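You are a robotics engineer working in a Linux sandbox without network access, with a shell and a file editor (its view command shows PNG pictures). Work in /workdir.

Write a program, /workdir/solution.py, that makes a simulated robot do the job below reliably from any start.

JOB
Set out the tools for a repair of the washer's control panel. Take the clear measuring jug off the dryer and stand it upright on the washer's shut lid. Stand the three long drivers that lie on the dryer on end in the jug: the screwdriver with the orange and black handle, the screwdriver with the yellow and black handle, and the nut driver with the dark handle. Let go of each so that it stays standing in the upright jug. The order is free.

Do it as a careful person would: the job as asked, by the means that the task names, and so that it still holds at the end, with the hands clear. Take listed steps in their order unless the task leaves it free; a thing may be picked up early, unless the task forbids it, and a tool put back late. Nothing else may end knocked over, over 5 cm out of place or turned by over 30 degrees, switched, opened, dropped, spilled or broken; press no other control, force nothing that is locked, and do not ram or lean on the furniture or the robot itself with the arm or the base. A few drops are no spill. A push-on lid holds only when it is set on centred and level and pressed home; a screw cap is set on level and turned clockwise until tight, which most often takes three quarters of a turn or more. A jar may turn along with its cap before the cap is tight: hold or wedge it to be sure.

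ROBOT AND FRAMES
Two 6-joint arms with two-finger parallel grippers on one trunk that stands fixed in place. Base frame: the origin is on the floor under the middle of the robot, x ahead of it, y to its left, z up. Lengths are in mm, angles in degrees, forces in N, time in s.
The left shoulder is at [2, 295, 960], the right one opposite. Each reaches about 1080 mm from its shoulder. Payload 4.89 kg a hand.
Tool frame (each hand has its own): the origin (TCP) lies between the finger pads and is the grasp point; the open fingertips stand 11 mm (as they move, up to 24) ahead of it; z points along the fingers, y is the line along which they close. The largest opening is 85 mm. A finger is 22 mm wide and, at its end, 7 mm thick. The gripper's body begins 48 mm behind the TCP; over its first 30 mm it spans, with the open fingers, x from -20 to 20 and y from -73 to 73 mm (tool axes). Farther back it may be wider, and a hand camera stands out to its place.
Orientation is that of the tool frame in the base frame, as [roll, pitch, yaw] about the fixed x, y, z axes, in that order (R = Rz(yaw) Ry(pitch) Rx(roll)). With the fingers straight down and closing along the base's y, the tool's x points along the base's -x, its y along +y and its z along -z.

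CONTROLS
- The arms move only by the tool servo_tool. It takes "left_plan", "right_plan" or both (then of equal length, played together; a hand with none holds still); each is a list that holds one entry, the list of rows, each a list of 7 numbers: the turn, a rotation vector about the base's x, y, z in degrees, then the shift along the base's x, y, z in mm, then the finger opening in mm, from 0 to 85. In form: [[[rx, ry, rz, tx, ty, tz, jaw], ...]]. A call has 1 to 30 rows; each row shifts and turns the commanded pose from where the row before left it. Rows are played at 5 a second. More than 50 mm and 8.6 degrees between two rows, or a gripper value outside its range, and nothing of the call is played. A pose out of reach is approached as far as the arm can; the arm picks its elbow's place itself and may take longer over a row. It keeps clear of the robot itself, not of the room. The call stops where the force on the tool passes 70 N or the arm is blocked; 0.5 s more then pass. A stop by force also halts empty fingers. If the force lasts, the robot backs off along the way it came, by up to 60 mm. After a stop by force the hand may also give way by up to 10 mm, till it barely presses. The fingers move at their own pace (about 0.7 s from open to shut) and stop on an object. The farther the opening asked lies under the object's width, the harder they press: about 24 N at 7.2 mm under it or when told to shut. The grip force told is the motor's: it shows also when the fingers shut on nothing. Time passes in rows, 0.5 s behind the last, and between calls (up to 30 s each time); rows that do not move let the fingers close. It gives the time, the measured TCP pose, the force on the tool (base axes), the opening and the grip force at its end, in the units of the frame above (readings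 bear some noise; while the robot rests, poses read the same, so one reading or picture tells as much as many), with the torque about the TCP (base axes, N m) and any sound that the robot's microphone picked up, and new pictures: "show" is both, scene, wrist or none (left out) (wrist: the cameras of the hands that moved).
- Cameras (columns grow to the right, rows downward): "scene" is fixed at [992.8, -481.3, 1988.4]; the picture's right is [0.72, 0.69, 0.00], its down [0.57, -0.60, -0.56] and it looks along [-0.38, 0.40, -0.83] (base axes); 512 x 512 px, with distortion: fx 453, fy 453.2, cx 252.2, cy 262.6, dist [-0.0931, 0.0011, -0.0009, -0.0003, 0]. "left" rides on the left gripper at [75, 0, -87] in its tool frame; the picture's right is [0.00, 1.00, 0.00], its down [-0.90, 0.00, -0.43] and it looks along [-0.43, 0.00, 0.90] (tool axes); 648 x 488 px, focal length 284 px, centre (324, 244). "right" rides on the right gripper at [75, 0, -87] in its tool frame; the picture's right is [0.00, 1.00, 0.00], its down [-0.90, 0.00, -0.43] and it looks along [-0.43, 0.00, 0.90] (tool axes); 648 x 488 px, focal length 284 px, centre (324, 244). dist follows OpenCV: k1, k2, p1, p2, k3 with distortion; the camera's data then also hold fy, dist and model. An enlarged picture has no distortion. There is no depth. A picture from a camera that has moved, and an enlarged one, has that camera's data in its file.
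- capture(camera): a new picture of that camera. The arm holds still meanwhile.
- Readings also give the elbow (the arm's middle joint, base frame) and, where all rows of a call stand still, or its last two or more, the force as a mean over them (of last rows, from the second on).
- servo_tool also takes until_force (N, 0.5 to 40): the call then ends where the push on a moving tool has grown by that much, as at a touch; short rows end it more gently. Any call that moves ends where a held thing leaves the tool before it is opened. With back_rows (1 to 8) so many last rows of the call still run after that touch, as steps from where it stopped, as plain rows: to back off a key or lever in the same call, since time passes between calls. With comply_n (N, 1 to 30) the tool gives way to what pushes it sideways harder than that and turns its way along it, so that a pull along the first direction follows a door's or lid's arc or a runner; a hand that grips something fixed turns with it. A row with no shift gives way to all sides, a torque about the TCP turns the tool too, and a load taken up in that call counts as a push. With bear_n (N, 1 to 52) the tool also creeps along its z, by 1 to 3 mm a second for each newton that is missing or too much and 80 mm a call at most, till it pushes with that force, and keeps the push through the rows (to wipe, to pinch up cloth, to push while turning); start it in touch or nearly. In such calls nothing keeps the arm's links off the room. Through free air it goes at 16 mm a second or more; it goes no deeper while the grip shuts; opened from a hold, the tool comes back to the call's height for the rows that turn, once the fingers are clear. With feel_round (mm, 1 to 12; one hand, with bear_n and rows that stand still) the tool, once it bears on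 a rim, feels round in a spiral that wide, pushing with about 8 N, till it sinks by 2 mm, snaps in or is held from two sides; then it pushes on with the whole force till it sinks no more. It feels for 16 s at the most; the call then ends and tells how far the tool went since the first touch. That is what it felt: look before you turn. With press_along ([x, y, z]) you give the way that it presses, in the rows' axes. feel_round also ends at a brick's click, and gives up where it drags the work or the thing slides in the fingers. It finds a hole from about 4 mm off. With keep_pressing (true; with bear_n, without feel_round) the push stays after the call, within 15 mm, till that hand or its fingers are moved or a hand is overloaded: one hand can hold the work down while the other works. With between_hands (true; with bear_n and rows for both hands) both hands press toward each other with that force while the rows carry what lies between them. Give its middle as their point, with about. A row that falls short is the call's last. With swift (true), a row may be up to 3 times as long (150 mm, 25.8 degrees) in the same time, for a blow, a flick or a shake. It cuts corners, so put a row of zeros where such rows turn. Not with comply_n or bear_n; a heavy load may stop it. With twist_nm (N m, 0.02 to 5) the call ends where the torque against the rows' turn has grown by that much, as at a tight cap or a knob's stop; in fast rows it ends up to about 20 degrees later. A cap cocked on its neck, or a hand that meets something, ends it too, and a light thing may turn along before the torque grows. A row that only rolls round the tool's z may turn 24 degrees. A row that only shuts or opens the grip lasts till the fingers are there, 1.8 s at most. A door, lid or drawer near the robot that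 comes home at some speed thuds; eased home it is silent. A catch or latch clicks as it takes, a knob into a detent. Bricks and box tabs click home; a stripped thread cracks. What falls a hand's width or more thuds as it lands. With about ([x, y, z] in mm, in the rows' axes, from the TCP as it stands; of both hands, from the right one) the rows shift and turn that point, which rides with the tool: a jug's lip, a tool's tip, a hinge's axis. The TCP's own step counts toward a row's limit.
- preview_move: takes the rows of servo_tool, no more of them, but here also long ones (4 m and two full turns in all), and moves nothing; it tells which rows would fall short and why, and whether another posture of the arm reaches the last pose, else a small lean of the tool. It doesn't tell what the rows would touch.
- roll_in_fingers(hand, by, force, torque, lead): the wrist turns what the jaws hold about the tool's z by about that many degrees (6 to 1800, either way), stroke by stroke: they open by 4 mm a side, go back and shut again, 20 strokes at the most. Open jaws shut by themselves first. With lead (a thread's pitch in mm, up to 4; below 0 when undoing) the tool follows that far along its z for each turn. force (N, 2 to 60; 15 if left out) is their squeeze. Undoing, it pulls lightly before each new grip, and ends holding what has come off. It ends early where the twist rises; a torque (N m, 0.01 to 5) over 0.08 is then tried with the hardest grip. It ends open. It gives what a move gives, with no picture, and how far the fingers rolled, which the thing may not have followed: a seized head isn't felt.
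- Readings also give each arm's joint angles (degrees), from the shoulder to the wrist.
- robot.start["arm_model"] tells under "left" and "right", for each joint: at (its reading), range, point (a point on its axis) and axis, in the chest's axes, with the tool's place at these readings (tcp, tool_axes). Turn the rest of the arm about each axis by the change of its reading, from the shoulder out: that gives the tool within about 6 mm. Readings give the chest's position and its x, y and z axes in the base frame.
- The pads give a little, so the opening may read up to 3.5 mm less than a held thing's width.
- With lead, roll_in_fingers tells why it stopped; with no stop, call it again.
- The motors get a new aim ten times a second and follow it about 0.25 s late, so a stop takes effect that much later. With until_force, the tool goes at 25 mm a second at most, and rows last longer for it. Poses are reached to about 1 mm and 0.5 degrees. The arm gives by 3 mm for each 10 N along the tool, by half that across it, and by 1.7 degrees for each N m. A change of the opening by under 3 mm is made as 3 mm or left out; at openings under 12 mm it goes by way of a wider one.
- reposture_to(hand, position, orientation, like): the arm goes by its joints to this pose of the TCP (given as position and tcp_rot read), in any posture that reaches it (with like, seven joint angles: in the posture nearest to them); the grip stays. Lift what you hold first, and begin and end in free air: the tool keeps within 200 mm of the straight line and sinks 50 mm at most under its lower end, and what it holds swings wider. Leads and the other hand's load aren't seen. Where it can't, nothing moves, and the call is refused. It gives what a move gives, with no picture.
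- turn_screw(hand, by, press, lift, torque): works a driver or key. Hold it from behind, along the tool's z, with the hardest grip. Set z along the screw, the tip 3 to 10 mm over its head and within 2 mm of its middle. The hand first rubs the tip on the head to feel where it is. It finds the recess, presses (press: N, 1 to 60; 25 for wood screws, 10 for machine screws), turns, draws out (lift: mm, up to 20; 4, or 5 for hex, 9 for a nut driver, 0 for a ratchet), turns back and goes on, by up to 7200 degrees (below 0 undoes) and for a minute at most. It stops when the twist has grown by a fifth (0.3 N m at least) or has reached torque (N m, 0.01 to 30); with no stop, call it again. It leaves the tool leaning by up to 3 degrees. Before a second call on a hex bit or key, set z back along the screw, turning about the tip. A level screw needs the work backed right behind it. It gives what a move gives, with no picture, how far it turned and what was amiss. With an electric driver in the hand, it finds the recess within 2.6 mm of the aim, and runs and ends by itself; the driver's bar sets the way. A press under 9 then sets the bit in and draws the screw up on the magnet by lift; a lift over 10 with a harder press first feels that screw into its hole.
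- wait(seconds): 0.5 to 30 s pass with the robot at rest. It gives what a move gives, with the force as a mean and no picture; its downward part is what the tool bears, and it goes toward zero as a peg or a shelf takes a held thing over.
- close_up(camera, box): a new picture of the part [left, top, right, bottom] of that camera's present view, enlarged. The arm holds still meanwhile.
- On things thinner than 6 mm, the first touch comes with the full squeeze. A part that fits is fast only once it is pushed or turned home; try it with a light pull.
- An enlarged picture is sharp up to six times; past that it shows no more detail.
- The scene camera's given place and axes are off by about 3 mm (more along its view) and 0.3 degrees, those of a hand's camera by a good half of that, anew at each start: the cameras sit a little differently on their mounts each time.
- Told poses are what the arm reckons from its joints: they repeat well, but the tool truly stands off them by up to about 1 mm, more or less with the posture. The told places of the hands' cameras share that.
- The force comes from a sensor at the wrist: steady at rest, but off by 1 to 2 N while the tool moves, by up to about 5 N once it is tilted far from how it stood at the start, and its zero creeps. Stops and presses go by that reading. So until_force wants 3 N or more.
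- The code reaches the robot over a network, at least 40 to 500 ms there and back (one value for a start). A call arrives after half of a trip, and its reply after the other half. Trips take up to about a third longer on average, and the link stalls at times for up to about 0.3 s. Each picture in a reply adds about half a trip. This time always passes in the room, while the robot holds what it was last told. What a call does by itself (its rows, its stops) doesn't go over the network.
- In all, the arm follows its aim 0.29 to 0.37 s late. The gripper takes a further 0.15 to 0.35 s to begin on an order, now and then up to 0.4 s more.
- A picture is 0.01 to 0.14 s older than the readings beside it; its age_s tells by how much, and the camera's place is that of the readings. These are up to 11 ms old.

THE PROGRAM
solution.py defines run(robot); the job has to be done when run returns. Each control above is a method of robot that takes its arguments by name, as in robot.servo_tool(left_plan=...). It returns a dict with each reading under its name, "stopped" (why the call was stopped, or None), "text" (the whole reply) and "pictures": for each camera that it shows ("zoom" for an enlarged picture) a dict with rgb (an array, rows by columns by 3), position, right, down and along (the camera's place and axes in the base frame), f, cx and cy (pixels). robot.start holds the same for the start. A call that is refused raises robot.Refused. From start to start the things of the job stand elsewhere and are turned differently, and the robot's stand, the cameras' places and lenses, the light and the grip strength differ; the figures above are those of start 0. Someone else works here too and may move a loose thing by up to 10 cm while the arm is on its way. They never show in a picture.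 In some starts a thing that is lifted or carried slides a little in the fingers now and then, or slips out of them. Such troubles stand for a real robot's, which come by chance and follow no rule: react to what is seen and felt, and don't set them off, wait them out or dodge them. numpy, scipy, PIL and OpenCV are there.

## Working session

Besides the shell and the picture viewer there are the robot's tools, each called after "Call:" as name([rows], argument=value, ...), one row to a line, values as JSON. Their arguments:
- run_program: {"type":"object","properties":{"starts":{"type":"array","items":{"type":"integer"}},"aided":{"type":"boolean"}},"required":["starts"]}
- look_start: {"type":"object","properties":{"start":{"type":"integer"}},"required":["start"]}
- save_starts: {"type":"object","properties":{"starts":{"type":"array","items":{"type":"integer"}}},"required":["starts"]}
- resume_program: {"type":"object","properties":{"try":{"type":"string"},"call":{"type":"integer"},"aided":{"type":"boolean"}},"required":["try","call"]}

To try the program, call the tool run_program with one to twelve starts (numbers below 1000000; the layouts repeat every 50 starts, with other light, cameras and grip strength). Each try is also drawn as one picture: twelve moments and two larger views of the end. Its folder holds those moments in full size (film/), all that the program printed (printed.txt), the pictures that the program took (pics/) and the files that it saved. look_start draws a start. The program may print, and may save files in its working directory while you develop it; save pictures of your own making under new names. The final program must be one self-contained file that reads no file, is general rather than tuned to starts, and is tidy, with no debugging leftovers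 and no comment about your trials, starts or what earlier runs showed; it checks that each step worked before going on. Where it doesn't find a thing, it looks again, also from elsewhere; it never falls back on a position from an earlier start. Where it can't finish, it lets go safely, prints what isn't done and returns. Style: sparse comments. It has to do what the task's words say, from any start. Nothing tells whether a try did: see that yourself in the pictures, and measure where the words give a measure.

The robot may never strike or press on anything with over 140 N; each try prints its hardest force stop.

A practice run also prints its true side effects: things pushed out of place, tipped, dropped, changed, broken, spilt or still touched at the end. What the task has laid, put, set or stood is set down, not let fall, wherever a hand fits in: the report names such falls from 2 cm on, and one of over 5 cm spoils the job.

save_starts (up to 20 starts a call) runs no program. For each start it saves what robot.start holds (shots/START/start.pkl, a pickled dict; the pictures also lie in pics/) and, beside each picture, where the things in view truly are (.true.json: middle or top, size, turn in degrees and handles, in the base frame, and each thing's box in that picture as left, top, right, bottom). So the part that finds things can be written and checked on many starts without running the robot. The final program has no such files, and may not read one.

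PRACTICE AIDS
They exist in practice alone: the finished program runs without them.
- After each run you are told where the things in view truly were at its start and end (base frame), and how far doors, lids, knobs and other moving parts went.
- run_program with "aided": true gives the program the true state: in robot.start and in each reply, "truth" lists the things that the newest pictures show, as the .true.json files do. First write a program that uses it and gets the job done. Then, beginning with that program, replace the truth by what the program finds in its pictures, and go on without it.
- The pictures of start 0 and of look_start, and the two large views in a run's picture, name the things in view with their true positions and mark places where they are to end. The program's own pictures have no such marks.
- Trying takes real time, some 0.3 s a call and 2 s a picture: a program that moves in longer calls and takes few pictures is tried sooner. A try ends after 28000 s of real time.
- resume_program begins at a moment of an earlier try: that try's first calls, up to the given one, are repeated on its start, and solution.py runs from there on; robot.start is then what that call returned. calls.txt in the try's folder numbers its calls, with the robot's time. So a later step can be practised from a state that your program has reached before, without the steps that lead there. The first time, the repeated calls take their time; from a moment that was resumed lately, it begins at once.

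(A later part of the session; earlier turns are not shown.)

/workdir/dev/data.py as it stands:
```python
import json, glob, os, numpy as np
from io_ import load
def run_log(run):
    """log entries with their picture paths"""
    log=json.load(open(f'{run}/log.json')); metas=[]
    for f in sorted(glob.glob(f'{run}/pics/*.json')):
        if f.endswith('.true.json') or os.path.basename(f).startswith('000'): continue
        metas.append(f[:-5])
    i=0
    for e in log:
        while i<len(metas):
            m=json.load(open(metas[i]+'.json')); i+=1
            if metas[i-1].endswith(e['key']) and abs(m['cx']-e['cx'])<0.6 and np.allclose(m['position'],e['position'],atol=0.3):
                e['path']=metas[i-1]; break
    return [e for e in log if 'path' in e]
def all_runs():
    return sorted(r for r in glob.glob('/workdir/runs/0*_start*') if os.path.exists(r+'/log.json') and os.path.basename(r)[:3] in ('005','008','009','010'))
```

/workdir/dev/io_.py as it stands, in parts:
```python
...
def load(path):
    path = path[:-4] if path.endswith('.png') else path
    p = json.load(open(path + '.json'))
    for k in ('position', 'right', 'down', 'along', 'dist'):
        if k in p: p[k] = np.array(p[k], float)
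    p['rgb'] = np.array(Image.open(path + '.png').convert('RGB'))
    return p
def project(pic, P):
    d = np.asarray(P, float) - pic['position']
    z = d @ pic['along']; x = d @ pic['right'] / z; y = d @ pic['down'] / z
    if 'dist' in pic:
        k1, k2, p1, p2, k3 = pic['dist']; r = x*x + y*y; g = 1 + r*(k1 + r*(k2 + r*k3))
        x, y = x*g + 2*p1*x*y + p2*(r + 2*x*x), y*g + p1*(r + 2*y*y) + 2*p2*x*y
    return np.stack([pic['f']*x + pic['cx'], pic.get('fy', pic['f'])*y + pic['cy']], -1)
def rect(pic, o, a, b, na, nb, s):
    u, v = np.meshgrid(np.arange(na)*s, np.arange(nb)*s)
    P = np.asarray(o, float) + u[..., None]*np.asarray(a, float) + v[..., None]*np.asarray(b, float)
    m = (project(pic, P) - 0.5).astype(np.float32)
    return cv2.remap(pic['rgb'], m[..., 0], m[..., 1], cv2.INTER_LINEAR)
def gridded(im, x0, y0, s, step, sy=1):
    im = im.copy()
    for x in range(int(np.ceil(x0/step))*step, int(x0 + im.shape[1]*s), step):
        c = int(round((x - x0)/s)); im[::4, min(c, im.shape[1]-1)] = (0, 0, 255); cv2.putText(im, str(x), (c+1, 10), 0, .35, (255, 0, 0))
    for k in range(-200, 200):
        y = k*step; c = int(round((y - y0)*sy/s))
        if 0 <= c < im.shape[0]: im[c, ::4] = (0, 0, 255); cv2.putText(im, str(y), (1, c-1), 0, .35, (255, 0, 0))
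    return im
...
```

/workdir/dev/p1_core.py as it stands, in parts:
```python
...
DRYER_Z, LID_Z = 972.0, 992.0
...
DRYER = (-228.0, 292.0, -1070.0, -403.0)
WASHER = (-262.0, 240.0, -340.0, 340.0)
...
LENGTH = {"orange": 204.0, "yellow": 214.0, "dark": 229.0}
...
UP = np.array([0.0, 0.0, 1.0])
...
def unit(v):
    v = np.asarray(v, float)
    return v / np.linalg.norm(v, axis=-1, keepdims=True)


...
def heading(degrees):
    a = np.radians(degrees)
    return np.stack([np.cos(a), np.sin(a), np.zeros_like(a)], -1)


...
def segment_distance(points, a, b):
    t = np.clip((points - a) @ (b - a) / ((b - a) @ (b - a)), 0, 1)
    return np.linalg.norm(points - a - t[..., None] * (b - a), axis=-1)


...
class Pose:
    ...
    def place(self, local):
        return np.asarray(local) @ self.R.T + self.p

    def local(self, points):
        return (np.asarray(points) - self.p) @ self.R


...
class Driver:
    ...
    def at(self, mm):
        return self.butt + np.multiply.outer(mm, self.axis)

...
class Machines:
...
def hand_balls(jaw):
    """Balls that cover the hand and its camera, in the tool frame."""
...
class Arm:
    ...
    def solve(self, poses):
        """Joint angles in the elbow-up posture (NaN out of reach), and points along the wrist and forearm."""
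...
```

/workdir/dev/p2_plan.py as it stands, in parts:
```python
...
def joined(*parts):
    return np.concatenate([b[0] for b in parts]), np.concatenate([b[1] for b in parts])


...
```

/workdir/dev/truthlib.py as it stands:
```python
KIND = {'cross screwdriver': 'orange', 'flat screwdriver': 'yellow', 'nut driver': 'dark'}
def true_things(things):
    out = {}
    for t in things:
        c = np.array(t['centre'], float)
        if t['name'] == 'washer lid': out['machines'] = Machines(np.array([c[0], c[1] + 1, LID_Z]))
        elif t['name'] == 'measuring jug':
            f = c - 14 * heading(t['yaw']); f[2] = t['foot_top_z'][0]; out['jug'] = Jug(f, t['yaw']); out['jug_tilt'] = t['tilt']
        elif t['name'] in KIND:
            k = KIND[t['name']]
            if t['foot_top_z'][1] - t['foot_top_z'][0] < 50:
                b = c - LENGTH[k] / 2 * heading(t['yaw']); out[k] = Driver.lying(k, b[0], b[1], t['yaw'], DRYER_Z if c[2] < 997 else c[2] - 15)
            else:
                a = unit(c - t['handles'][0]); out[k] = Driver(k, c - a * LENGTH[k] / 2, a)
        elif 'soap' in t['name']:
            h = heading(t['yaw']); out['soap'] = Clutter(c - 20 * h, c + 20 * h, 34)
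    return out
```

View /tmp/a.png

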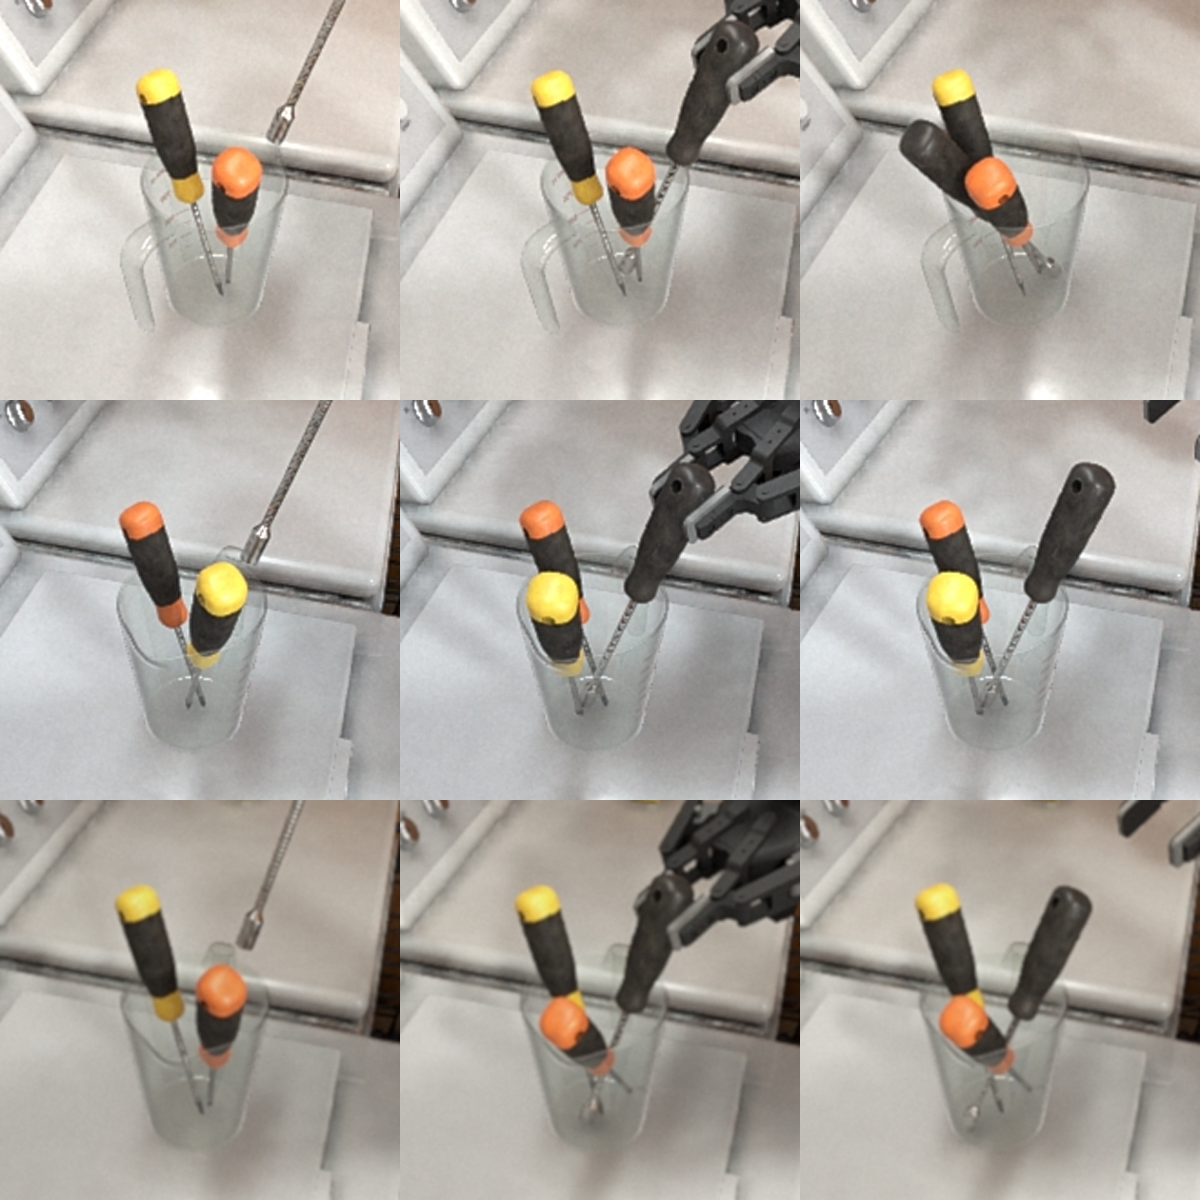

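```bash
cd /workdir/dev && cat > t4.py <<'EOF'
for f in ('p1_core.py','p2_plan.py','truthlib.py'): exec(open(f).read())
from data import *
np.set_printoptions(suppress=True,precision=1)
def P(x): return Pose(np.array(x[0]),Rotation.from_euler('xyz',x[1],degrees=True).as_matrix())
for s in (15,12,16,7,8,10,6):
    L=run_log(f'/workdir/runs/008_start{s}')
    print('==',s)
    for e in L:
        if e['cam']=='left' and e['tag'] in ('mouth_dark','bottom_dark','stood_dark'):
            T=true_things(e['truth']); J=T['jug']
            d=T['dark']; pts=d.at(np.linspace(120,229,60))
            print(e['tag'],'jug',J.foot[:2],{k:(T[k].tip-J.foot) for k in LENGTH},'dist',[round(segment_distance(pts,T[k].at(100),T[k].tip).min(),1) for k in ('orange','yellow')],'held tip',P(e['right']).local(d.tip))
L=run_log(f'/workdir/runs/008_start15')
print([t for t in L[-1]['truth'] if 'driver' in t['name']])
print([t for t in L[0]['truth'] if 'driver' in t['name']])
EOF
python3 t4.py
```

```text
== 15
mouth_dark jug [635.6 243.5] {'orange': array([-19. , -19.9,   7. ]), 'yellow': array([-14.9,  -4. ,   5.5]), 'dark': array([-45.5, -34.9, 165.7])} dist [np.float64(82.0), np.float64(88.6)] held tip [145.7  -1.3 150.1]
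bottom_dark jug [651.9 253.4] {'orange': array([-22. , -23. ,   7.8]), 'yellow': array([-16.2,   1.3,   7.3]), 'dark': array([-9.9, -7.3, 29.9])} dist [np.float64(7.9), np.float64(6.5)] held tip [145.9   1.7 149.9]
stood_dark jug [651.9 253.4] {'orange': array([ -8.5, -32. ,   7.8]), 'yellow': array([-16.2,   0.3,   7.3]), 'dark': array([-34.9, -34.1,  11.3])} dist [np.float64(7.2), np.float64(13.3)] held tip [175.7   4.9 212.5]
== 12
mouth_dark jug [635.7 251.7] {'orange': array([-14.5, -17.9,   6.4]), 'yellow': array([ -0.7, -11.6,   6.1]), 'dark': array([-42.1, -32.6, 167.4])} dist [np.float64(88.3), np.float64(80.7)] held tip [143.6  -0.8 154.4]
bottom_dark jug [638.7 259.7] {'orange': array([-14.5, -16.1,   6.5]), 'yellow': array([13.8, -1.7,  7.7]), 'dark': array([ 5.8, -0.3, 16. ])} dist [np.float64(10.9), np.float64(8.0)] held tip [141.8   1.6 156.4]
stood_dark jug [638.7 259.7] {'orange': array([-14.5, -16.1,   6.5]), 'yellow': array([13.8, -1.7,  7.7]), 'dark': array([ 5.8, -0.3, 16. ])} dist [np.float64(10.9), np.float64(8.0)] held tip [140.6   1.9 245.5]
== 16
mouth_dark jug [620.2 257. ] {'orange': array([-17.8, -19.4,   7.1]), 'yellow': array([-13.5,  -5.2,   6.4]), 'dark': array([-34.6, -43.2, 166.7])} dist [np.float64(86.2), np.float64(84.2)] held tip [144.1   0.  151.7]
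bottom_dark jug [626.2 255. ] {'orange': array([-19.9, -40.5,   6.7]), 'yellow': array([-13.5,  -6.2,   6.4]), 'dark': array([3.1, 9.7, 4.1])} dist [np.float64(1.4), np.float64(9.7)] held tip [143.8  -2.  152.2]
stood_dark jug [626.2 256. ] {'orange': array([-19.8, -42.7,   7.5]), 'yellow': array([-13.5,  -7.2,   6.4]), 'dark': array([16.7, 30.7,  4.1])} dist [np.float64(4.4), np.float64(18.7)] held tip [131.7   1.3 266.8]
== 7
mouth_dark jug [620. 258.] {'orange': array([-16.8, -15.6,   5.9]), 'yellow': array([-14.3,  -6.2,   5.4]), 'dark': array([-44.4, -35.1, 167.8])} dist [np.float64(83.2), np.float64(89.5)] held tip [143.8   0.9 151.2]
bottom_dark jug [629.5 254. ] {'orange': array([-29.5, -31.9,   6.2]), 'yellow': array([-16.4,  -7.2,   5.9]), 'dark': array([-0.1, 12. ,  3.8])} dist [np.float64(0.9), np.float64(15.6)] held tip [142.9   3.1 151.2]
stood_dark jug [629.5 254. ] {'orange': array([-29.5, -31.9,   6.2]), 'yellow': array([-14.8,  -7.2,   5.4]), 'dark': array([ 1.5, 10.9,  4.3])} dist [np.float64(0.3), np.float64(14.6)] held tip [142.1   0.9 241.6]
== 8
mouth_dark jug [620.7 255.8] {'orange': array([-19.7, -20.8,   6.6]), 'yellow': array([ -5.6, -15.3,   6.4]), 'dark': array([-26.1, -51.9, 166.5])} dist [np.float64(82.1), np.float64(89.7)] held tip [144.9  -1.8 150.6]
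bottom_dark jug [614.4 261.2] {'orange': array([-20.4, -25. ,   6.6]), 'yellow': array([ -3.3, -13.7,   6.4]), 'dark': array([7.9, 5.8, 3.8])} dist [np.float64(8.7), np.float64(11.3)] held tip [145.2  -0.3 151.6]
stood_dark jug [614.5 262. ] {'orange': array([-50.3, -20.6,  10.5]), 'yellow': array([ -3.4, -14.5,   6.4]), 'dark': array([19.4, 27.1,  4.1])} dist [np.float64(0.5), np.float64(15.3)] held tip [134.3   4.7 264.3]
== 10
mouth_dark jug [636.2 243. ] {'orange': array([-19.7, -18.8,   6.8]), 'yellow': array([-13.5,  -3.4,   5.5]), 'dark': array([-34. , -38.7, 168.5])} dist [np.float64(84.4), np.float64(84.1)] held tip [157.    2.  136.5]
bottom_dark jug [639.2 242. ] {'orange': array([-19.6, -19.4,   7. ]), 'yellow': array([-14.6,  -6.2,   5.4]), 'dark': array([ 7.2, 16.3,  5.1])} dist [np.float64(14.9), np.float64(13.3)] held tip [155.9   3.  137.4]
stood_dark jug [639.2 242. ] {'orange': array([-21.4, -19.4,   7. ]), 'yellow': array([-14.6,  -6.2,   5.4]), 'dark': array([ 7.3, 13.6,  4.3])} dist [np.float64(14.9), np.float64(10.5)] held tip [156.9   1.1 226. ]
== 6
mouth_dark jug [686.6 196.2] {'orange': array([-12.1,  -8.3,   6.1]), 'yellow': array([ 7.9, -4.2,  5.7]), 'dark': array([-20.9, -53.5, 166.6])} dist [np.float64(81.9), np.float64(100.0)] held tip [173.6  -2.6 111.1]
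bottom_dark jug [686.6 196.2] {'orange': array([-12.1,  -8.3,   6.1]), 'yellow': array([ 7.9, -4.2,  5.7]), 'dark': array([-19.9,  13. ,   4.8])} dist [np.float64(20.0), np.float64(23.2)] held tip [173.2  -1.3 111.3]
stood_dark jug [686.6 196.2] {'orange': array([-10.4,  -8.2,   5.6]), 'yellow': array([ 9.6, -4.2,  5.9]), 'dark': array([-21.9,  11.9,   3.8])} dist [np.float64(20.9), np.float64(26.8)] held tip [175.   -0.7 199.6]
[{'name': 'cross screwdriver', 'centre': [647.0, 267.0, 1091.0], 'size': [204.0, 34.0, 31.0], 'yaw': -95.0, 'tilt': 72, 'foot_top_z': [989.0, 1192.0], 'handles': [[649.0, 292.0, 1141.0]]}, {'name': 'flat screwdriver', 'centre': [673.0, 243.0, 1099.0], 'size': [214.0, 34.0, 31.0], 'yaw': 162.0, 'tilt': 76, 'foot_top_z': [991.0, 1207.0], 'handles': [[694.0, 237.0, 1155.0]]}, {'name': 'nut driver', 'centre': [662.0, 261.0, 1100.0], 'size': [229.0, 34.0, 30.0], 'yaw': -137.0, 'tilt': 59, 'foot_top_z': [993.0, 1207.0], 'handles': [[689.0, 286.0, 1158.0]]}]
[{'name': 'cross screwdriver', 'centre': [781.0, -180.0, 987.0], 'size': [204.0, 34.0, 31.0], 'yaw': -90.0, 'tilt': 0, 'foot_top_z': [972.0, 1003.0], 'handles': [[781.0, -124.0, 987.0]]}, {'name': 'flat screwdriver', 'centre': [701.0, -210.0, 987.0], 'size': [214.0, 34.0, 31.0], 'yaw': -90.0, 'tilt': 0, 'foot_top_z': [972.0, 1003.0], 'handles': [[701.0, -150.0, 987.0]]}, {'name': 'nut driver', 'centre': [572.0, -447.0, 987.0], 'size': [229.0, 34.0, 30.0], 'yaw': -89.0, 'tilt': 0, 'foot_top_z': [972.0, 1002.0], 'handles': [[570.0, -379.0, 987.0]]}]
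```

```bash
cd /workdir/dev && python3 - <<'EOF'
from data import *
import cv2
L=run_log('/workdir/runs/008_start12')
ims=[]
for e in L[:22]:
    j=[t for t in e['truth'] if t['name']=='measuring jug'][0]
    print(e['tag'],e['cam'],j['centre'],j['yaw'],j['tilt'],e['right'])
    if e['cam']=='right' and e['tag'] in('back','prejug','atjug','shutjug','slid','jugset','jugheld') and len(ims)<9: ims.append(cv2.resize(load(e['path'])['rgb'],(486,366),interpolation=cv2.INTER_AREA))
cv2.imwrite('/tmp/a.png',np.vstack([np.hstack(ims[i:i+3]) for i in (0,3,6)])[...,::-1])
EOF
head -5 ../runs/008_start12/notes.txt; cat ../runs/008_start17/notes.txt
```

```text
survey left [902.0, -257.0, 1044.0] 153.0 0 [[351.2, -318.3, 1348.9], [-180.0, 0.0, 180.0], 85.1]
survey right [902.0, -257.0, 1044.0] 153.0 0 [[500.6, -250.1, 1359.8], [180.0, 15.0, -179.8], 85.1]
survey scene [902.0, -257.0, 1044.0] 153.0 0 [[500.6, -250.1, 1359.8], [180.0, 15.0, -179.8], 85.1]
overview right [902.0, -257.0, 1044.0] 153.0 0 [[497.5, -385.8, 1399.7], [179.9, 13.2, 179.8], 85.1]
back right [902.0, -257.0, 1044.0] 153.0 0 [[652.9, -329.1, 1350.3], [-179.7, 23.6, -179.9], 85.1]
jugzoom right [902.0, -257.0, 1044.0] 153.0 0 [[652.9, -329.1, 1350.3], [-179.7, 23.6, -179.9], 85.1]
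jugzoom scene [902.0, -257.0, 1044.0] 153.0 0 [[652.9, -329.1, 1350.3], [-179.7, 23.6, -179.9], 85.1]
empty left [902.0, -257.0, 1044.0] 153.0 0 [[653.3, -329.1, 1350.1], [-179.7, 23.7, -179.9], 85.1]
prejug right [902.0, -257.0, 1044.0] 153.0 0 [[855.8, -300.8, 1206.5], [175.7, 15.2, 146.9], 49.9]
atjug right [902.0, -257.0, 1044.0] 153.0 0 [[883.1, -310.4, 1101.1], [176.2, 15.0, 147.0], 50.6]
shutjug right [903.0, -258.0, 1045.0] 151.0 0 [[883.0, -310.5, 1101.0], [176.3, 15.0, 147.1], 5.1]
slid right [775.0, -245.0, 1052.0] 172.0 26 [[771.2, -272.2, 1156.7], [175.8, 15.0, 150.7], 0.0]
slid left [795.0, -245.0, 1050.0] 172.0 12 [[771.2, -272.2, 1156.7], [175.8, 15.0, 150.7], 0.0]
jugset right [838.0, -261.0, 1044.0] 170.0 0 [[742.4, -265.5, 1263.5], [175.8, 14.9, 150.7], 49.9]
jugset left [838.0, -261.0, 1044.0] 170.0 0 [[742.4, -265.5, 1263.5], [175.8, 14.9, 150.7], 49.9]
jugsetzoom left [838.0, -261.0, 1044.0] 170.0 0 [[742.4, -265.5, 1263.5], [175.8, 14.9, 150.7], 49.9]
prejug right [838.0, -261.0, 1044.0] 170.0 0 [[827.6, -197.6, 1206.1], [-176.0, 14.9, 176.1], 49.9]
atjug right [838.0, -261.0, 1044.0] 170.0 0 [[855.4, -207.6, 1101.5], [-176.0, 14.9, 176.0], 49.9]
shutjug right [840.0, -263.0, 1045.0] 172.0 1 [[855.3, -207.9, 1101.2], [-175.6, 15.2, 176.1], 5.1]
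jugheld right [633.0, 234.0, 1099.0] -106.0 3 [[579.8, 253.4, 1157.6], [-176.0, 15.1, -100.5], 4.8]
jugheld left [633.0, 234.0, 1099.0] -106.0 3 [[579.8, 253.4, 1157.6], [-176.0, 15.1, -100.5], 4.8]
jugset right [633.0, 238.0, 1064.0] -101.0 0 [[567.0, 225.8, 1230.0], [-175.8, 14.9, -100.1], 49.9]
shut jug t 26.4 stop None w 5.1 F [-0.1  1.1 -0.7] []
Jug(foot=array([ 851.8, -263.4,  972. ]), yaw=170.0) 0
shut jug t 45.9 stop None w 5.1 F [ 0.6  0.9 -0.8] []
dz [-0.2 -0.3  2.8] True
Jug(foot=array([635.7, 251.7, 992. ]), yaw=-101.0) 0
in t 27.2 stop None w 50.3 F [0.1 1.  6.1] []
shut jug t 39.1 stop None w 4.3 F [-0.3  0.7 -0.2] []
jug t 41.6 stop None w 3.9 F [ 0.7  0.5 -1.9] []
dz [ 0.5 -0.4 17.8] True
Jug(foot=array([653.9, 224.5, 992. ]), yaw=-174.0) 0
```

View /tmp/a.png

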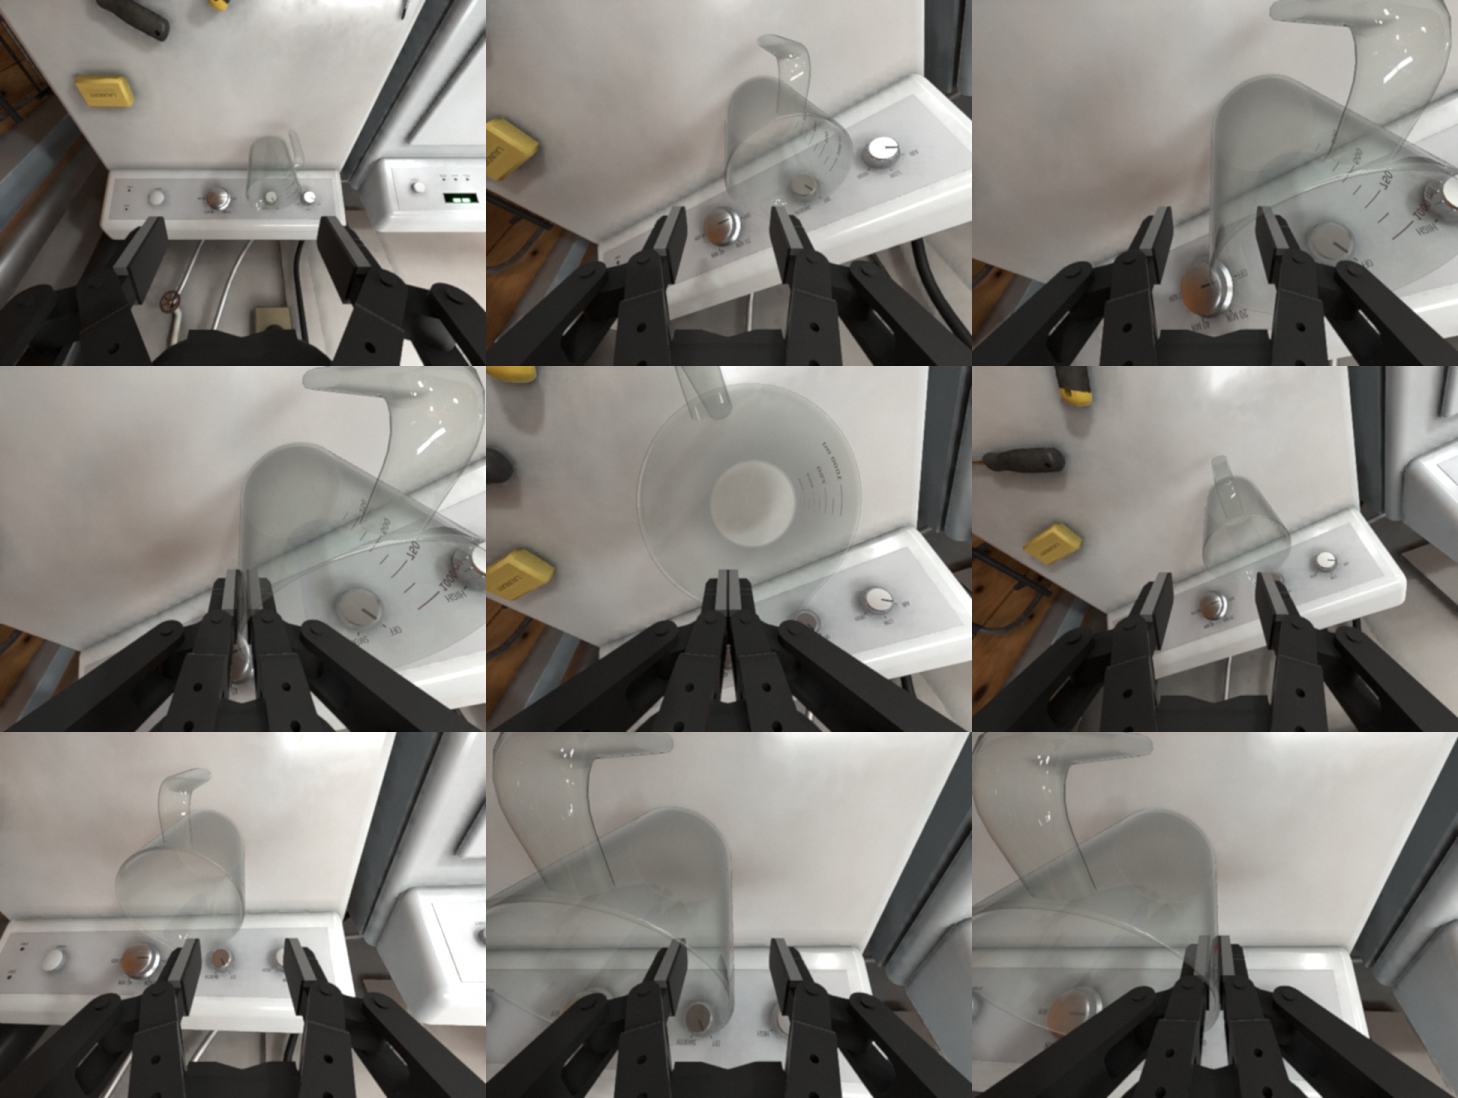

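```bash
cd /workdir/dev && cat > t5.py <<'EOF'
for f in ('p1_core.py','p2_plan.py','truthlib.py'): exec(open(f).read())
from data import *
from io_ import project, gridded
S=np.arange(-20,250,0.25); Tt=np.arange(-30,30.01,0.25)
out=[]
for k in LENGTH:
    acc=[];front=[]
    for run in all_runs():
        for e in run_log(run):
            if e['tag']=='pre_'+k and e['cam']=='right':
                t=[t for t in e['truth'] if KIND.get(t['name'])==k][0]
                if t['tilt']>1 or t['centre'][2]!=987: continue
                D=true_things(e['truth'])[k]; p=load(e['path'])
                P=D.at(S); n=unit(np.cross(D.axis,P-p['position']))
                if abs(unit(D.at(50)-p['position'])@D.axis)>0.45: continue
                m=(project(p,P[None]+Tt[:,None,None]*n[None])-0.5).astype(np.float32)
                im=cv2.remap(p['rgb'],m[...,0],m[...,1],cv2.INTER_LINEAR).astype(float)
                acc.append(im/np.median(im[:20],axis=(0,1))*190)
    print(k,len(acc))
    out.append(gridded(np.clip(np.mean(acc,0),0,255).astype(np.uint8),-20,-30,0.25,10))
    out.append(gridded(np.clip(acc[1],0,255).astype(np.uint8),-20,-30,0.25,10))
cv2.imwrite('/tmp/a.png',np.vstack(out)[...,::-1])
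EOF
python3 t5.py
```

```text
orange 11
yellow 5
dark 5
```

View /tmp/a.png

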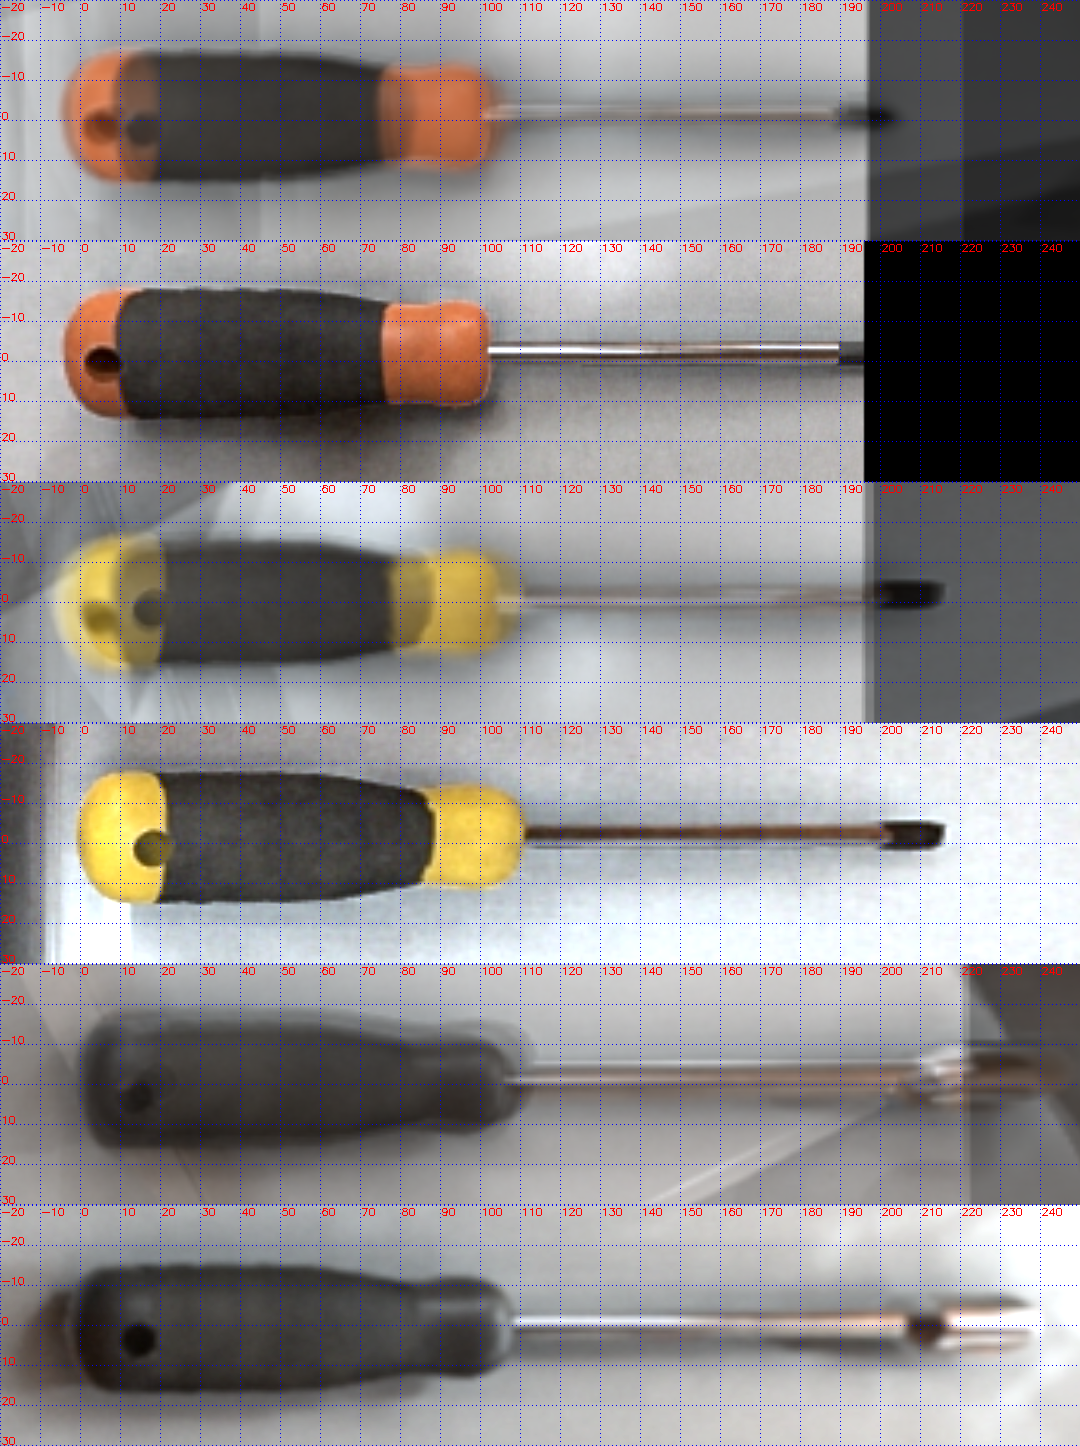

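```bash
cd /workdir/dev && cat > t6.py <<'EOF'
for f in ('p1_core.py','p2_plan.py','truthlib.py'): exec(open(f).read())
from data import *
from io_ import project, gridded, rect
c=[]
for run in all_runs():
    for e in run_log(run):
        if e['tag'] in ('jugsetzoom','jugzoom','prejug','jugset'):
            T=true_things(e['truth']); J=T['jug']; p=load(e['path'])
            v=unit(J.foot+70*UP-p['position'])
            if T['jug_tilt']<1: c.append((abs(v@heading(J.yaw+90)),e['tag'],e['cam'],run[-10:],J,p))
c=[x for x in c if x[2]!='scene']
c.sort(key=lambda x:-x[0]); ims=[]
for a,tag,cam,run,J,p in c[:6]:
    print(a,tag,cam,run)
    h=heading(J.yaw)
    im=rect(p,J.foot-90*h+170*UP,h,-UP,420,380,0.5).astype(float)
    m=np.median(im); im=np.clip((im-m)*2.5+150,0,255).astype(np.uint8)
    ims.append(gridded(im,-90,170,0.5,20,-1))
cv2.imwrite('/tmp/a.png',np.vstack([np.hstack(ims[:3]),np.hstack(ims[3:])])[...,::-1])
EOF
python3 t6.py
```

```text
0.7985961976837979 jugsetzoom left 08_start12
0.7985658707969281 jugset left 08_start12
0.7243049519457606 jugzoom right 005_start0
0.6944873222106217 jugzoom right 008_start9
0.6886254837899526 jugsetzoom left 08_start17
0.6886209438360336 jugset left 08_start17
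```

View /tmp/a.png

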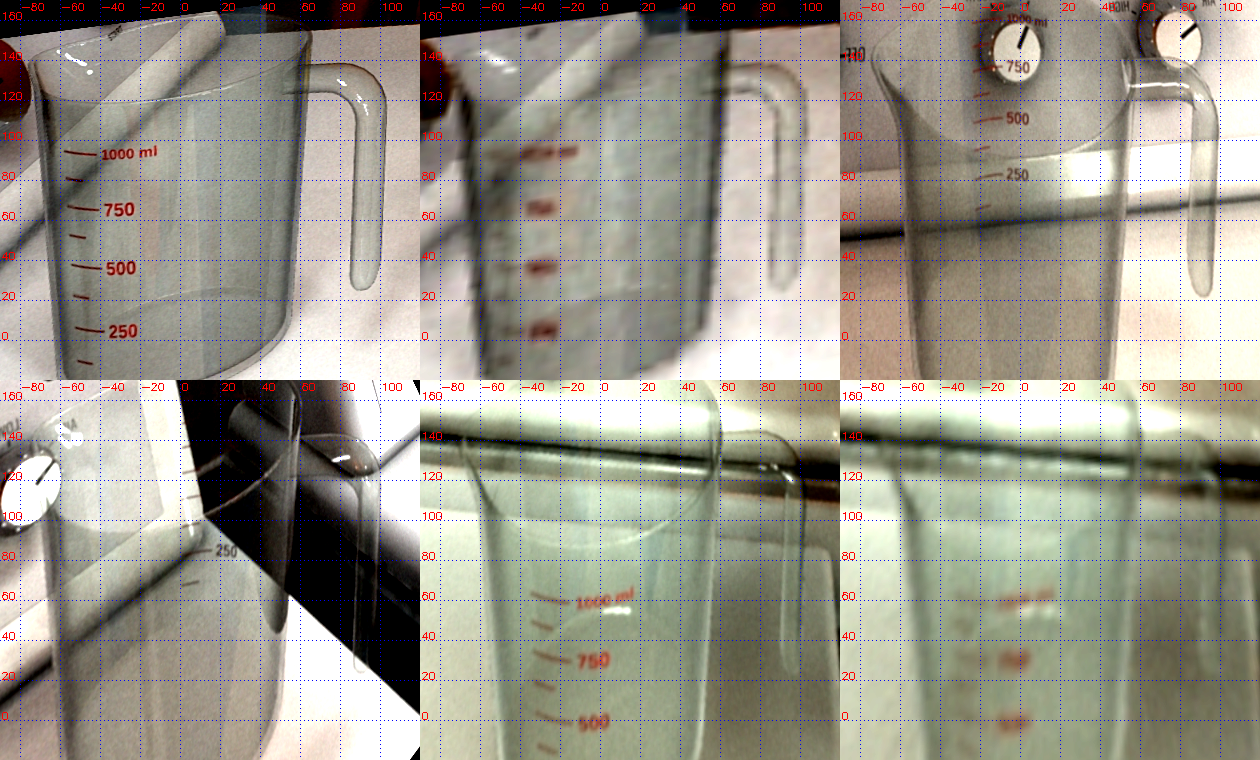

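```bash
cd /workdir/dev && grep -l '"dist"' ../shots/*/pics/000_left.json | wc -l; python3 -c "
import json
for s in (0,1,2,3,4,5,6,7):
    d=json.load(open(f'/workdir/shots/{s}/pics/000_left.json')); print({k:v for k,v in d.items() if k in('f','fy','cx','cy','dist','model','size')})
"
cat > p3_vision.py <<'EOF'


# ---------------------------------------------------------------- seeing

def ramp(values, low, high):
    return np.clip((values - low) / (high - low), 0, 1)


class View:
    """A picture with its camera; what the robot's balls cover in it counts as unseen."""

    def __init__(self, picture, robot):
        self.rgb = np.asarray(picture["rgb"], np.float32)
        self.eye = np.array(picture["position"], float)
        self.axes = np.array([picture[k] for k in ("right", "down", "along")], float).T
        self.focal = np.array([picture["f"], picture.get("fy", picture["f"])], float)
        self.centre = np.array([picture["cx"], picture["cy"]], float) - 0.5
        self.dist = np.array(picture.get("dist", np.zeros(5)), float)
        self.size = self.rgb.shape[1::-1]
        centres = robot[0] - self.eye
        reach = (centres ** 2).sum(1) - robot[1] ** 2
        ahead = (centres @ self.axes[:, 2] > 0) & (reach > 0)
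        covered = (self.rays(4) @ centres[ahead].T > np.sqrt(reach[ahead])).any(-1)
        self.free = cv2.resize(cv2.erode(np.float32(~covered), np.ones((3, 3))), self.size)
        self.maps = {}

    def rays(self, step):
        u, v = np.meshgrid(*[np.arange(step / 2 - 0.5, n, step) for n in self.size])
        bent = (np.stack([u, v], -1) - self.centre) / self.focal
        true = cv2.undistortPoints(bent.reshape(-1, 1, 2), np.eye(3), self.dist).reshape(bent.shape)
        return unit(np.dstack([true, np.ones(u.shape)]) @ self.axes.T)

    def project(self, points):
        d = np.float32(points - self.eye) @ np.float32(self.axes)
        depth = np.maximum(d[..., 2], 1e-3)
        x, y = np.clip(d[..., 0] / depth, -1.7, 1.7), np.clip(d[..., 1] / depth, -1.4, 1.4)
        if self.dist.any():
            k1, k2, p1, p2, k3 = np.float32(self.dist)
            r = np.minimum(x * x + y * y, 2.6)
            gain = 1 + r * (k1 + r * (k2 + r * k3))
            x, y = x * gain + 2 * p1 * x * y + p2 * (r + 2 * x * x), y * gain + p1 * (r + 2 * y * y) + 2 * p2 * x * y
        return np.stack([x, y], -1) * np.float32(self.focal) + np.float32(self.centre)

    def read(self, image, pixels):
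        rows = pixels.reshape(len(pixels), -1, 2)
        return cv2.remap(image, rows, None, cv2.INTER_LINEAR).reshape(pixels.shape[:-1] + image.shape[2:])

    def shows(self, points):
        return self.read(self.free, self.project(np.reshape(points, (1, -1, 3))))[0] > 0.5

    def edges(self, curves, blur):
        """Steps of log brightness and of greenness from the left to the right of curves, and along them."""
        if blur not in self.maps:
            light = np.log(self.rgb + 12)
            planes = [cv2.GaussianBlur(p, (0, 0), b) for p, b in ((light.mean(2), blur), (light @ np.float32([-0.6, 1, -0.4]), blur + 0.6))]
            slopes = [cv2.Sobel(p, -1, dx, 1 - dx) * b * 0.31 for p, b in zip(planes, (blur, blur + 0.6)) for dx in (1, 0)]
            self.maps[blur] = np.dstack(slopes) * self.free[..., None]
        pixels = self.project(curves)
        step = pixels[..., 1:, :] - pixels[..., :-1, :]
        step /= np.hypot(step[..., 0], step[..., 1])[..., None] + 1e-6
        g = self.read(self.maps[blur], (pixels[..., 1:, :] + pixels[..., :-1, :]) / 2)
        tx, ty = step[..., 0], step[..., 1]
        return g[..., 1] * tx - g[..., 0] * ty, g[..., 3] * tx - g[..., 2] * ty, g[..., 0] * tx + g[..., 1] * ty


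def climb(score, start, spread, rounds=12, count=110):
    """Climbs a score of many parameter rows at once; returns the best row and its score."""
    random = np.random.default_rng(0)
    best, shape = np.array(start, float), np.diag(np.array(spread, float))
    for _ in range(rounds):
        rows = np.vstack([best, best + random.standard_normal((count, len(best))) @ shape.T])
        values = score(rows)
        order = np.argsort(-values)[:count // 9]
        steps, best = rows[order] - best, rows[order[0]]
        shape = np.linalg.cholesky(0.55 * steps.T @ steps / len(order) + 0.25 * shape @ shape.T)
    return best, float(values.max())


def peaks(score, rows, apart, count):
    """The best rows that differ from each other by more than `apart` in some parameter."""
    values = np.concatenate([score(part) for part in np.array_split(rows, len(rows) // 1500 + 1)])
    found = []
    while len(found) < count and values.max() > -np.inf:
        found.append(rows[values.argmax()])
        values[(np.abs(rows - found[-1]) <= apart).all(1)] = -np.inf
    return found


def grid(*ranges):
    return np.stack(np.meshgrid(*[np.arange(*r, dtype=float) for r in ranges]), -1).reshape(-1, len(ranges))


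def find_machines(views):
    """Fits the outlines of the two white tops and of the lid; returns the machines and how well they fit."""
    def outline(extent, z):
        x0, x1, y0, y1 = extent
        corners = np.array([[x1, y0, z], [x0, y0, z], [x0, y1, z], [x1, y1, z]])
        return [np.linspace(a, b, 23)[1:-1] for a, b in zip(corners, corners[1:])]
    curves = np.array(outline(DRYER, DRYER_Z - 3) + outline(WASHER, DRYER_Z - 3))

    def score(rows, blur):
        total = 0.0
        for view in views:
            step, _, along = view.edges(curves + np.c_[rows, 0 * rows[:, 0]][:, None, None], blur)
            total += (np.tanh(step / 0.5) - 0.5 * np.tanh(np.abs(along) / 0.5)).mean((1, 2))
        return total
    seeds = peaks(lambda rows: score(rows, 3.0), grid((540, 900, 8), (100, 760, 8)), 25, 4)
    best, fit = max((climb(lambda rows: score(rows, 1.5), s, (5, 5), 6, 45) for s in seeds), key=lambda o: o[1])
    return Machines(np.r_[best, LID_Z]), fit
EOF
cat > vlib.py <<'EOF'
for f in ('p1_core.py','p2_plan.py','p3_vision.py','truthlib.py'): exec(open('/workdir/dev/'+f).read())
from data import *
import time,sys
np.set_printoptions(suppress=True,precision=1,linewidth=200)
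def P(x): return Pose(np.array(x[0],float),Rotation.from_euler('xyz',x[1],degrees=True).as_matrix())
def robot_of(e):
    parts=[]
    for s in ('left','right'):
        q=P(e[s]); b=hand_balls(e[s][2]); parts.append((q.place(b[0]),b[1]))
        l=Arm(None,s,{}).solve([q])[1][0]
        if not np.isnan(l).any(): parts.append((l,np.full(len(l),62.)))
    return joined(*parts)
def V(e): return View(load(e['path']),robot_of(e))
EOF
cat > t7.py <<'EOF'
from vlib import *
for run in all_runs():
    L=run_log(run); vs=[V(e) for e in L if e['tag']=='survey' and e['cam']!='scene']
    M=true_things(L[0]['truth'])['machines']; t=time.time()
    m,f=find_machines(vs); print(run[-10:],m.lid-M.lid,round(f,2),[ (find_machines([v])[0].lid-M.lid)[:2] for v in vs],round(time.time()-t,1))
EOF
python3 t7.py
```

```text
0
{'f': 284.2, 'cx': 324.0, 'cy': 244.0}
{'f': 284.2, 'cx': 324.0, 'cy': 244.0}
{'f': 284.2, 'cx': 324.0, 'cy': 244.0}
{'f': 284.2, 'cx': 324.0, 'cy': 244.0}
{'f': 284.2, 'cx': 324.0, 'cy': 244.0}
{'f': 284.2, 'cx': 324.0, 'cy': 244.0}
{'f': 284.2, 'cx': 324.0, 'cy': 244.0}
{'f': 284.2, 'cx': 324.0, 'cy': 244.0}
005_start0 [-5.2  2.7  0. ] 0.64 [array([70.9,  4.7]), array([-4.8, -0.3])] 0.2
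005_start1 [-8.6  8.3  0. ] 0.62 [array([67.5, 10.4]), array([-8. ,  3.4])] 0.2
005_start2 [65.6  6.9  0. ] 0.66 [array([65.7,  6.1]), array([-4.7,  8.7])] 0.2
005_start3 [-11.2   6.5   0. ] 0.68 [array([69.1,  5.2]), array([-11. ,   7.6])] 0.2
005_start4 [-4.6  9.4  0. ] 0.51 [array([65.3, 11.4]), array([-4.7,  3.7])] 0.2
005_start5 [70.1  8.4  0. ] 0.62 [array([70.5,  9.6]), array([-3.1,  6.4])] 0.2
08_start10 [-6.1  8.4  0. ] 0.61 [array([69.9,  8.2]), array([-1.9,  8.8])] 0.2
08_start11 [65.7  6.4  0. ] 0.64 [array([65.7,  7.7]), array([-7.5,  4.7])] 0.2
08_start12 [-5.3 10.   0. ] 0.57 [array([68.5, 11.2]), array([-5. ,  6.4])] 0.2
08_start13 [-10.2   2.7   0. ] 0.56 [array([69.1, 10.3]), array([-10.1,   3. ])] 0.2
08_start14 [-3.   7.4  0. ] 0.62 [array([68.1,  8. ]), array([-4.3,  4. ])] 0.2
08_start15 [-1.2  6.7  0. ] 0.6 [array([64.4,  8.9]), array([-1.2,  6.9])] 0.2
08_start16 [-3.3  5.9  0. ] 0.64 [array([64.9,  7.9]), array([-3.7,  4.3])] 0.2
08_start17 [-12.3   9.2   0. ] 0.64 [array([67.7, 11.2]), array([-12.2,   6.4])] 0.2
008_start6 [-10.5   6.8   0. ] 0.68 [array([69.5,  8.5]), array([-9.4,  5. ])] 0.2
008_start7 [-3.1  5.9  0. ] 0.61 [array([67.2,  7.3]), array([-3.3,  4.6])] 0.2
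008_start8 [-2.4  8.   0. ] 0.71 [array([70.3,  8.3]), array([-3.1,  7.9])] 0.2
008_start9 [-0.5  9.6  0. ] 0.59 [array([66. , 11.9]), array([-0.8,  6.2])] 0.2
```

```bash
cd /workdir/dev && cat > t8.py <<'EOF'
from vlib import *
from io_ import rect, gridded
acc={'left':[], 'right':[]}
for run in all_runs():
    L=run_log(run); M=true_things(L[0]['truth'])['machines']
    for e in L:
        if e['tag']=='survey' and e['cam']!='scene':
            p=load(e['path']); y0=-450 if e['cam']=='left' else -1150
            acc[e['cam']].append(rect(p,[M.lid[0]-350,M.lid[1]+y0,972],[0,1,0],[1,0,0],600,480,1.5))
ims=[np.hstack([gridded(np.mean(acc[c],0).astype(np.uint8),y0,-350,1.5,50),gridded(acc[c][2],y0,-350,1.5,50)]) for c,y0 in (('left',-450),('right',-1150))]
cv2.imwrite('/tmp/a.png',np.vstack(ims)[...,::-1])
EOF
python3 t8.py
```

```text
(no output)
```

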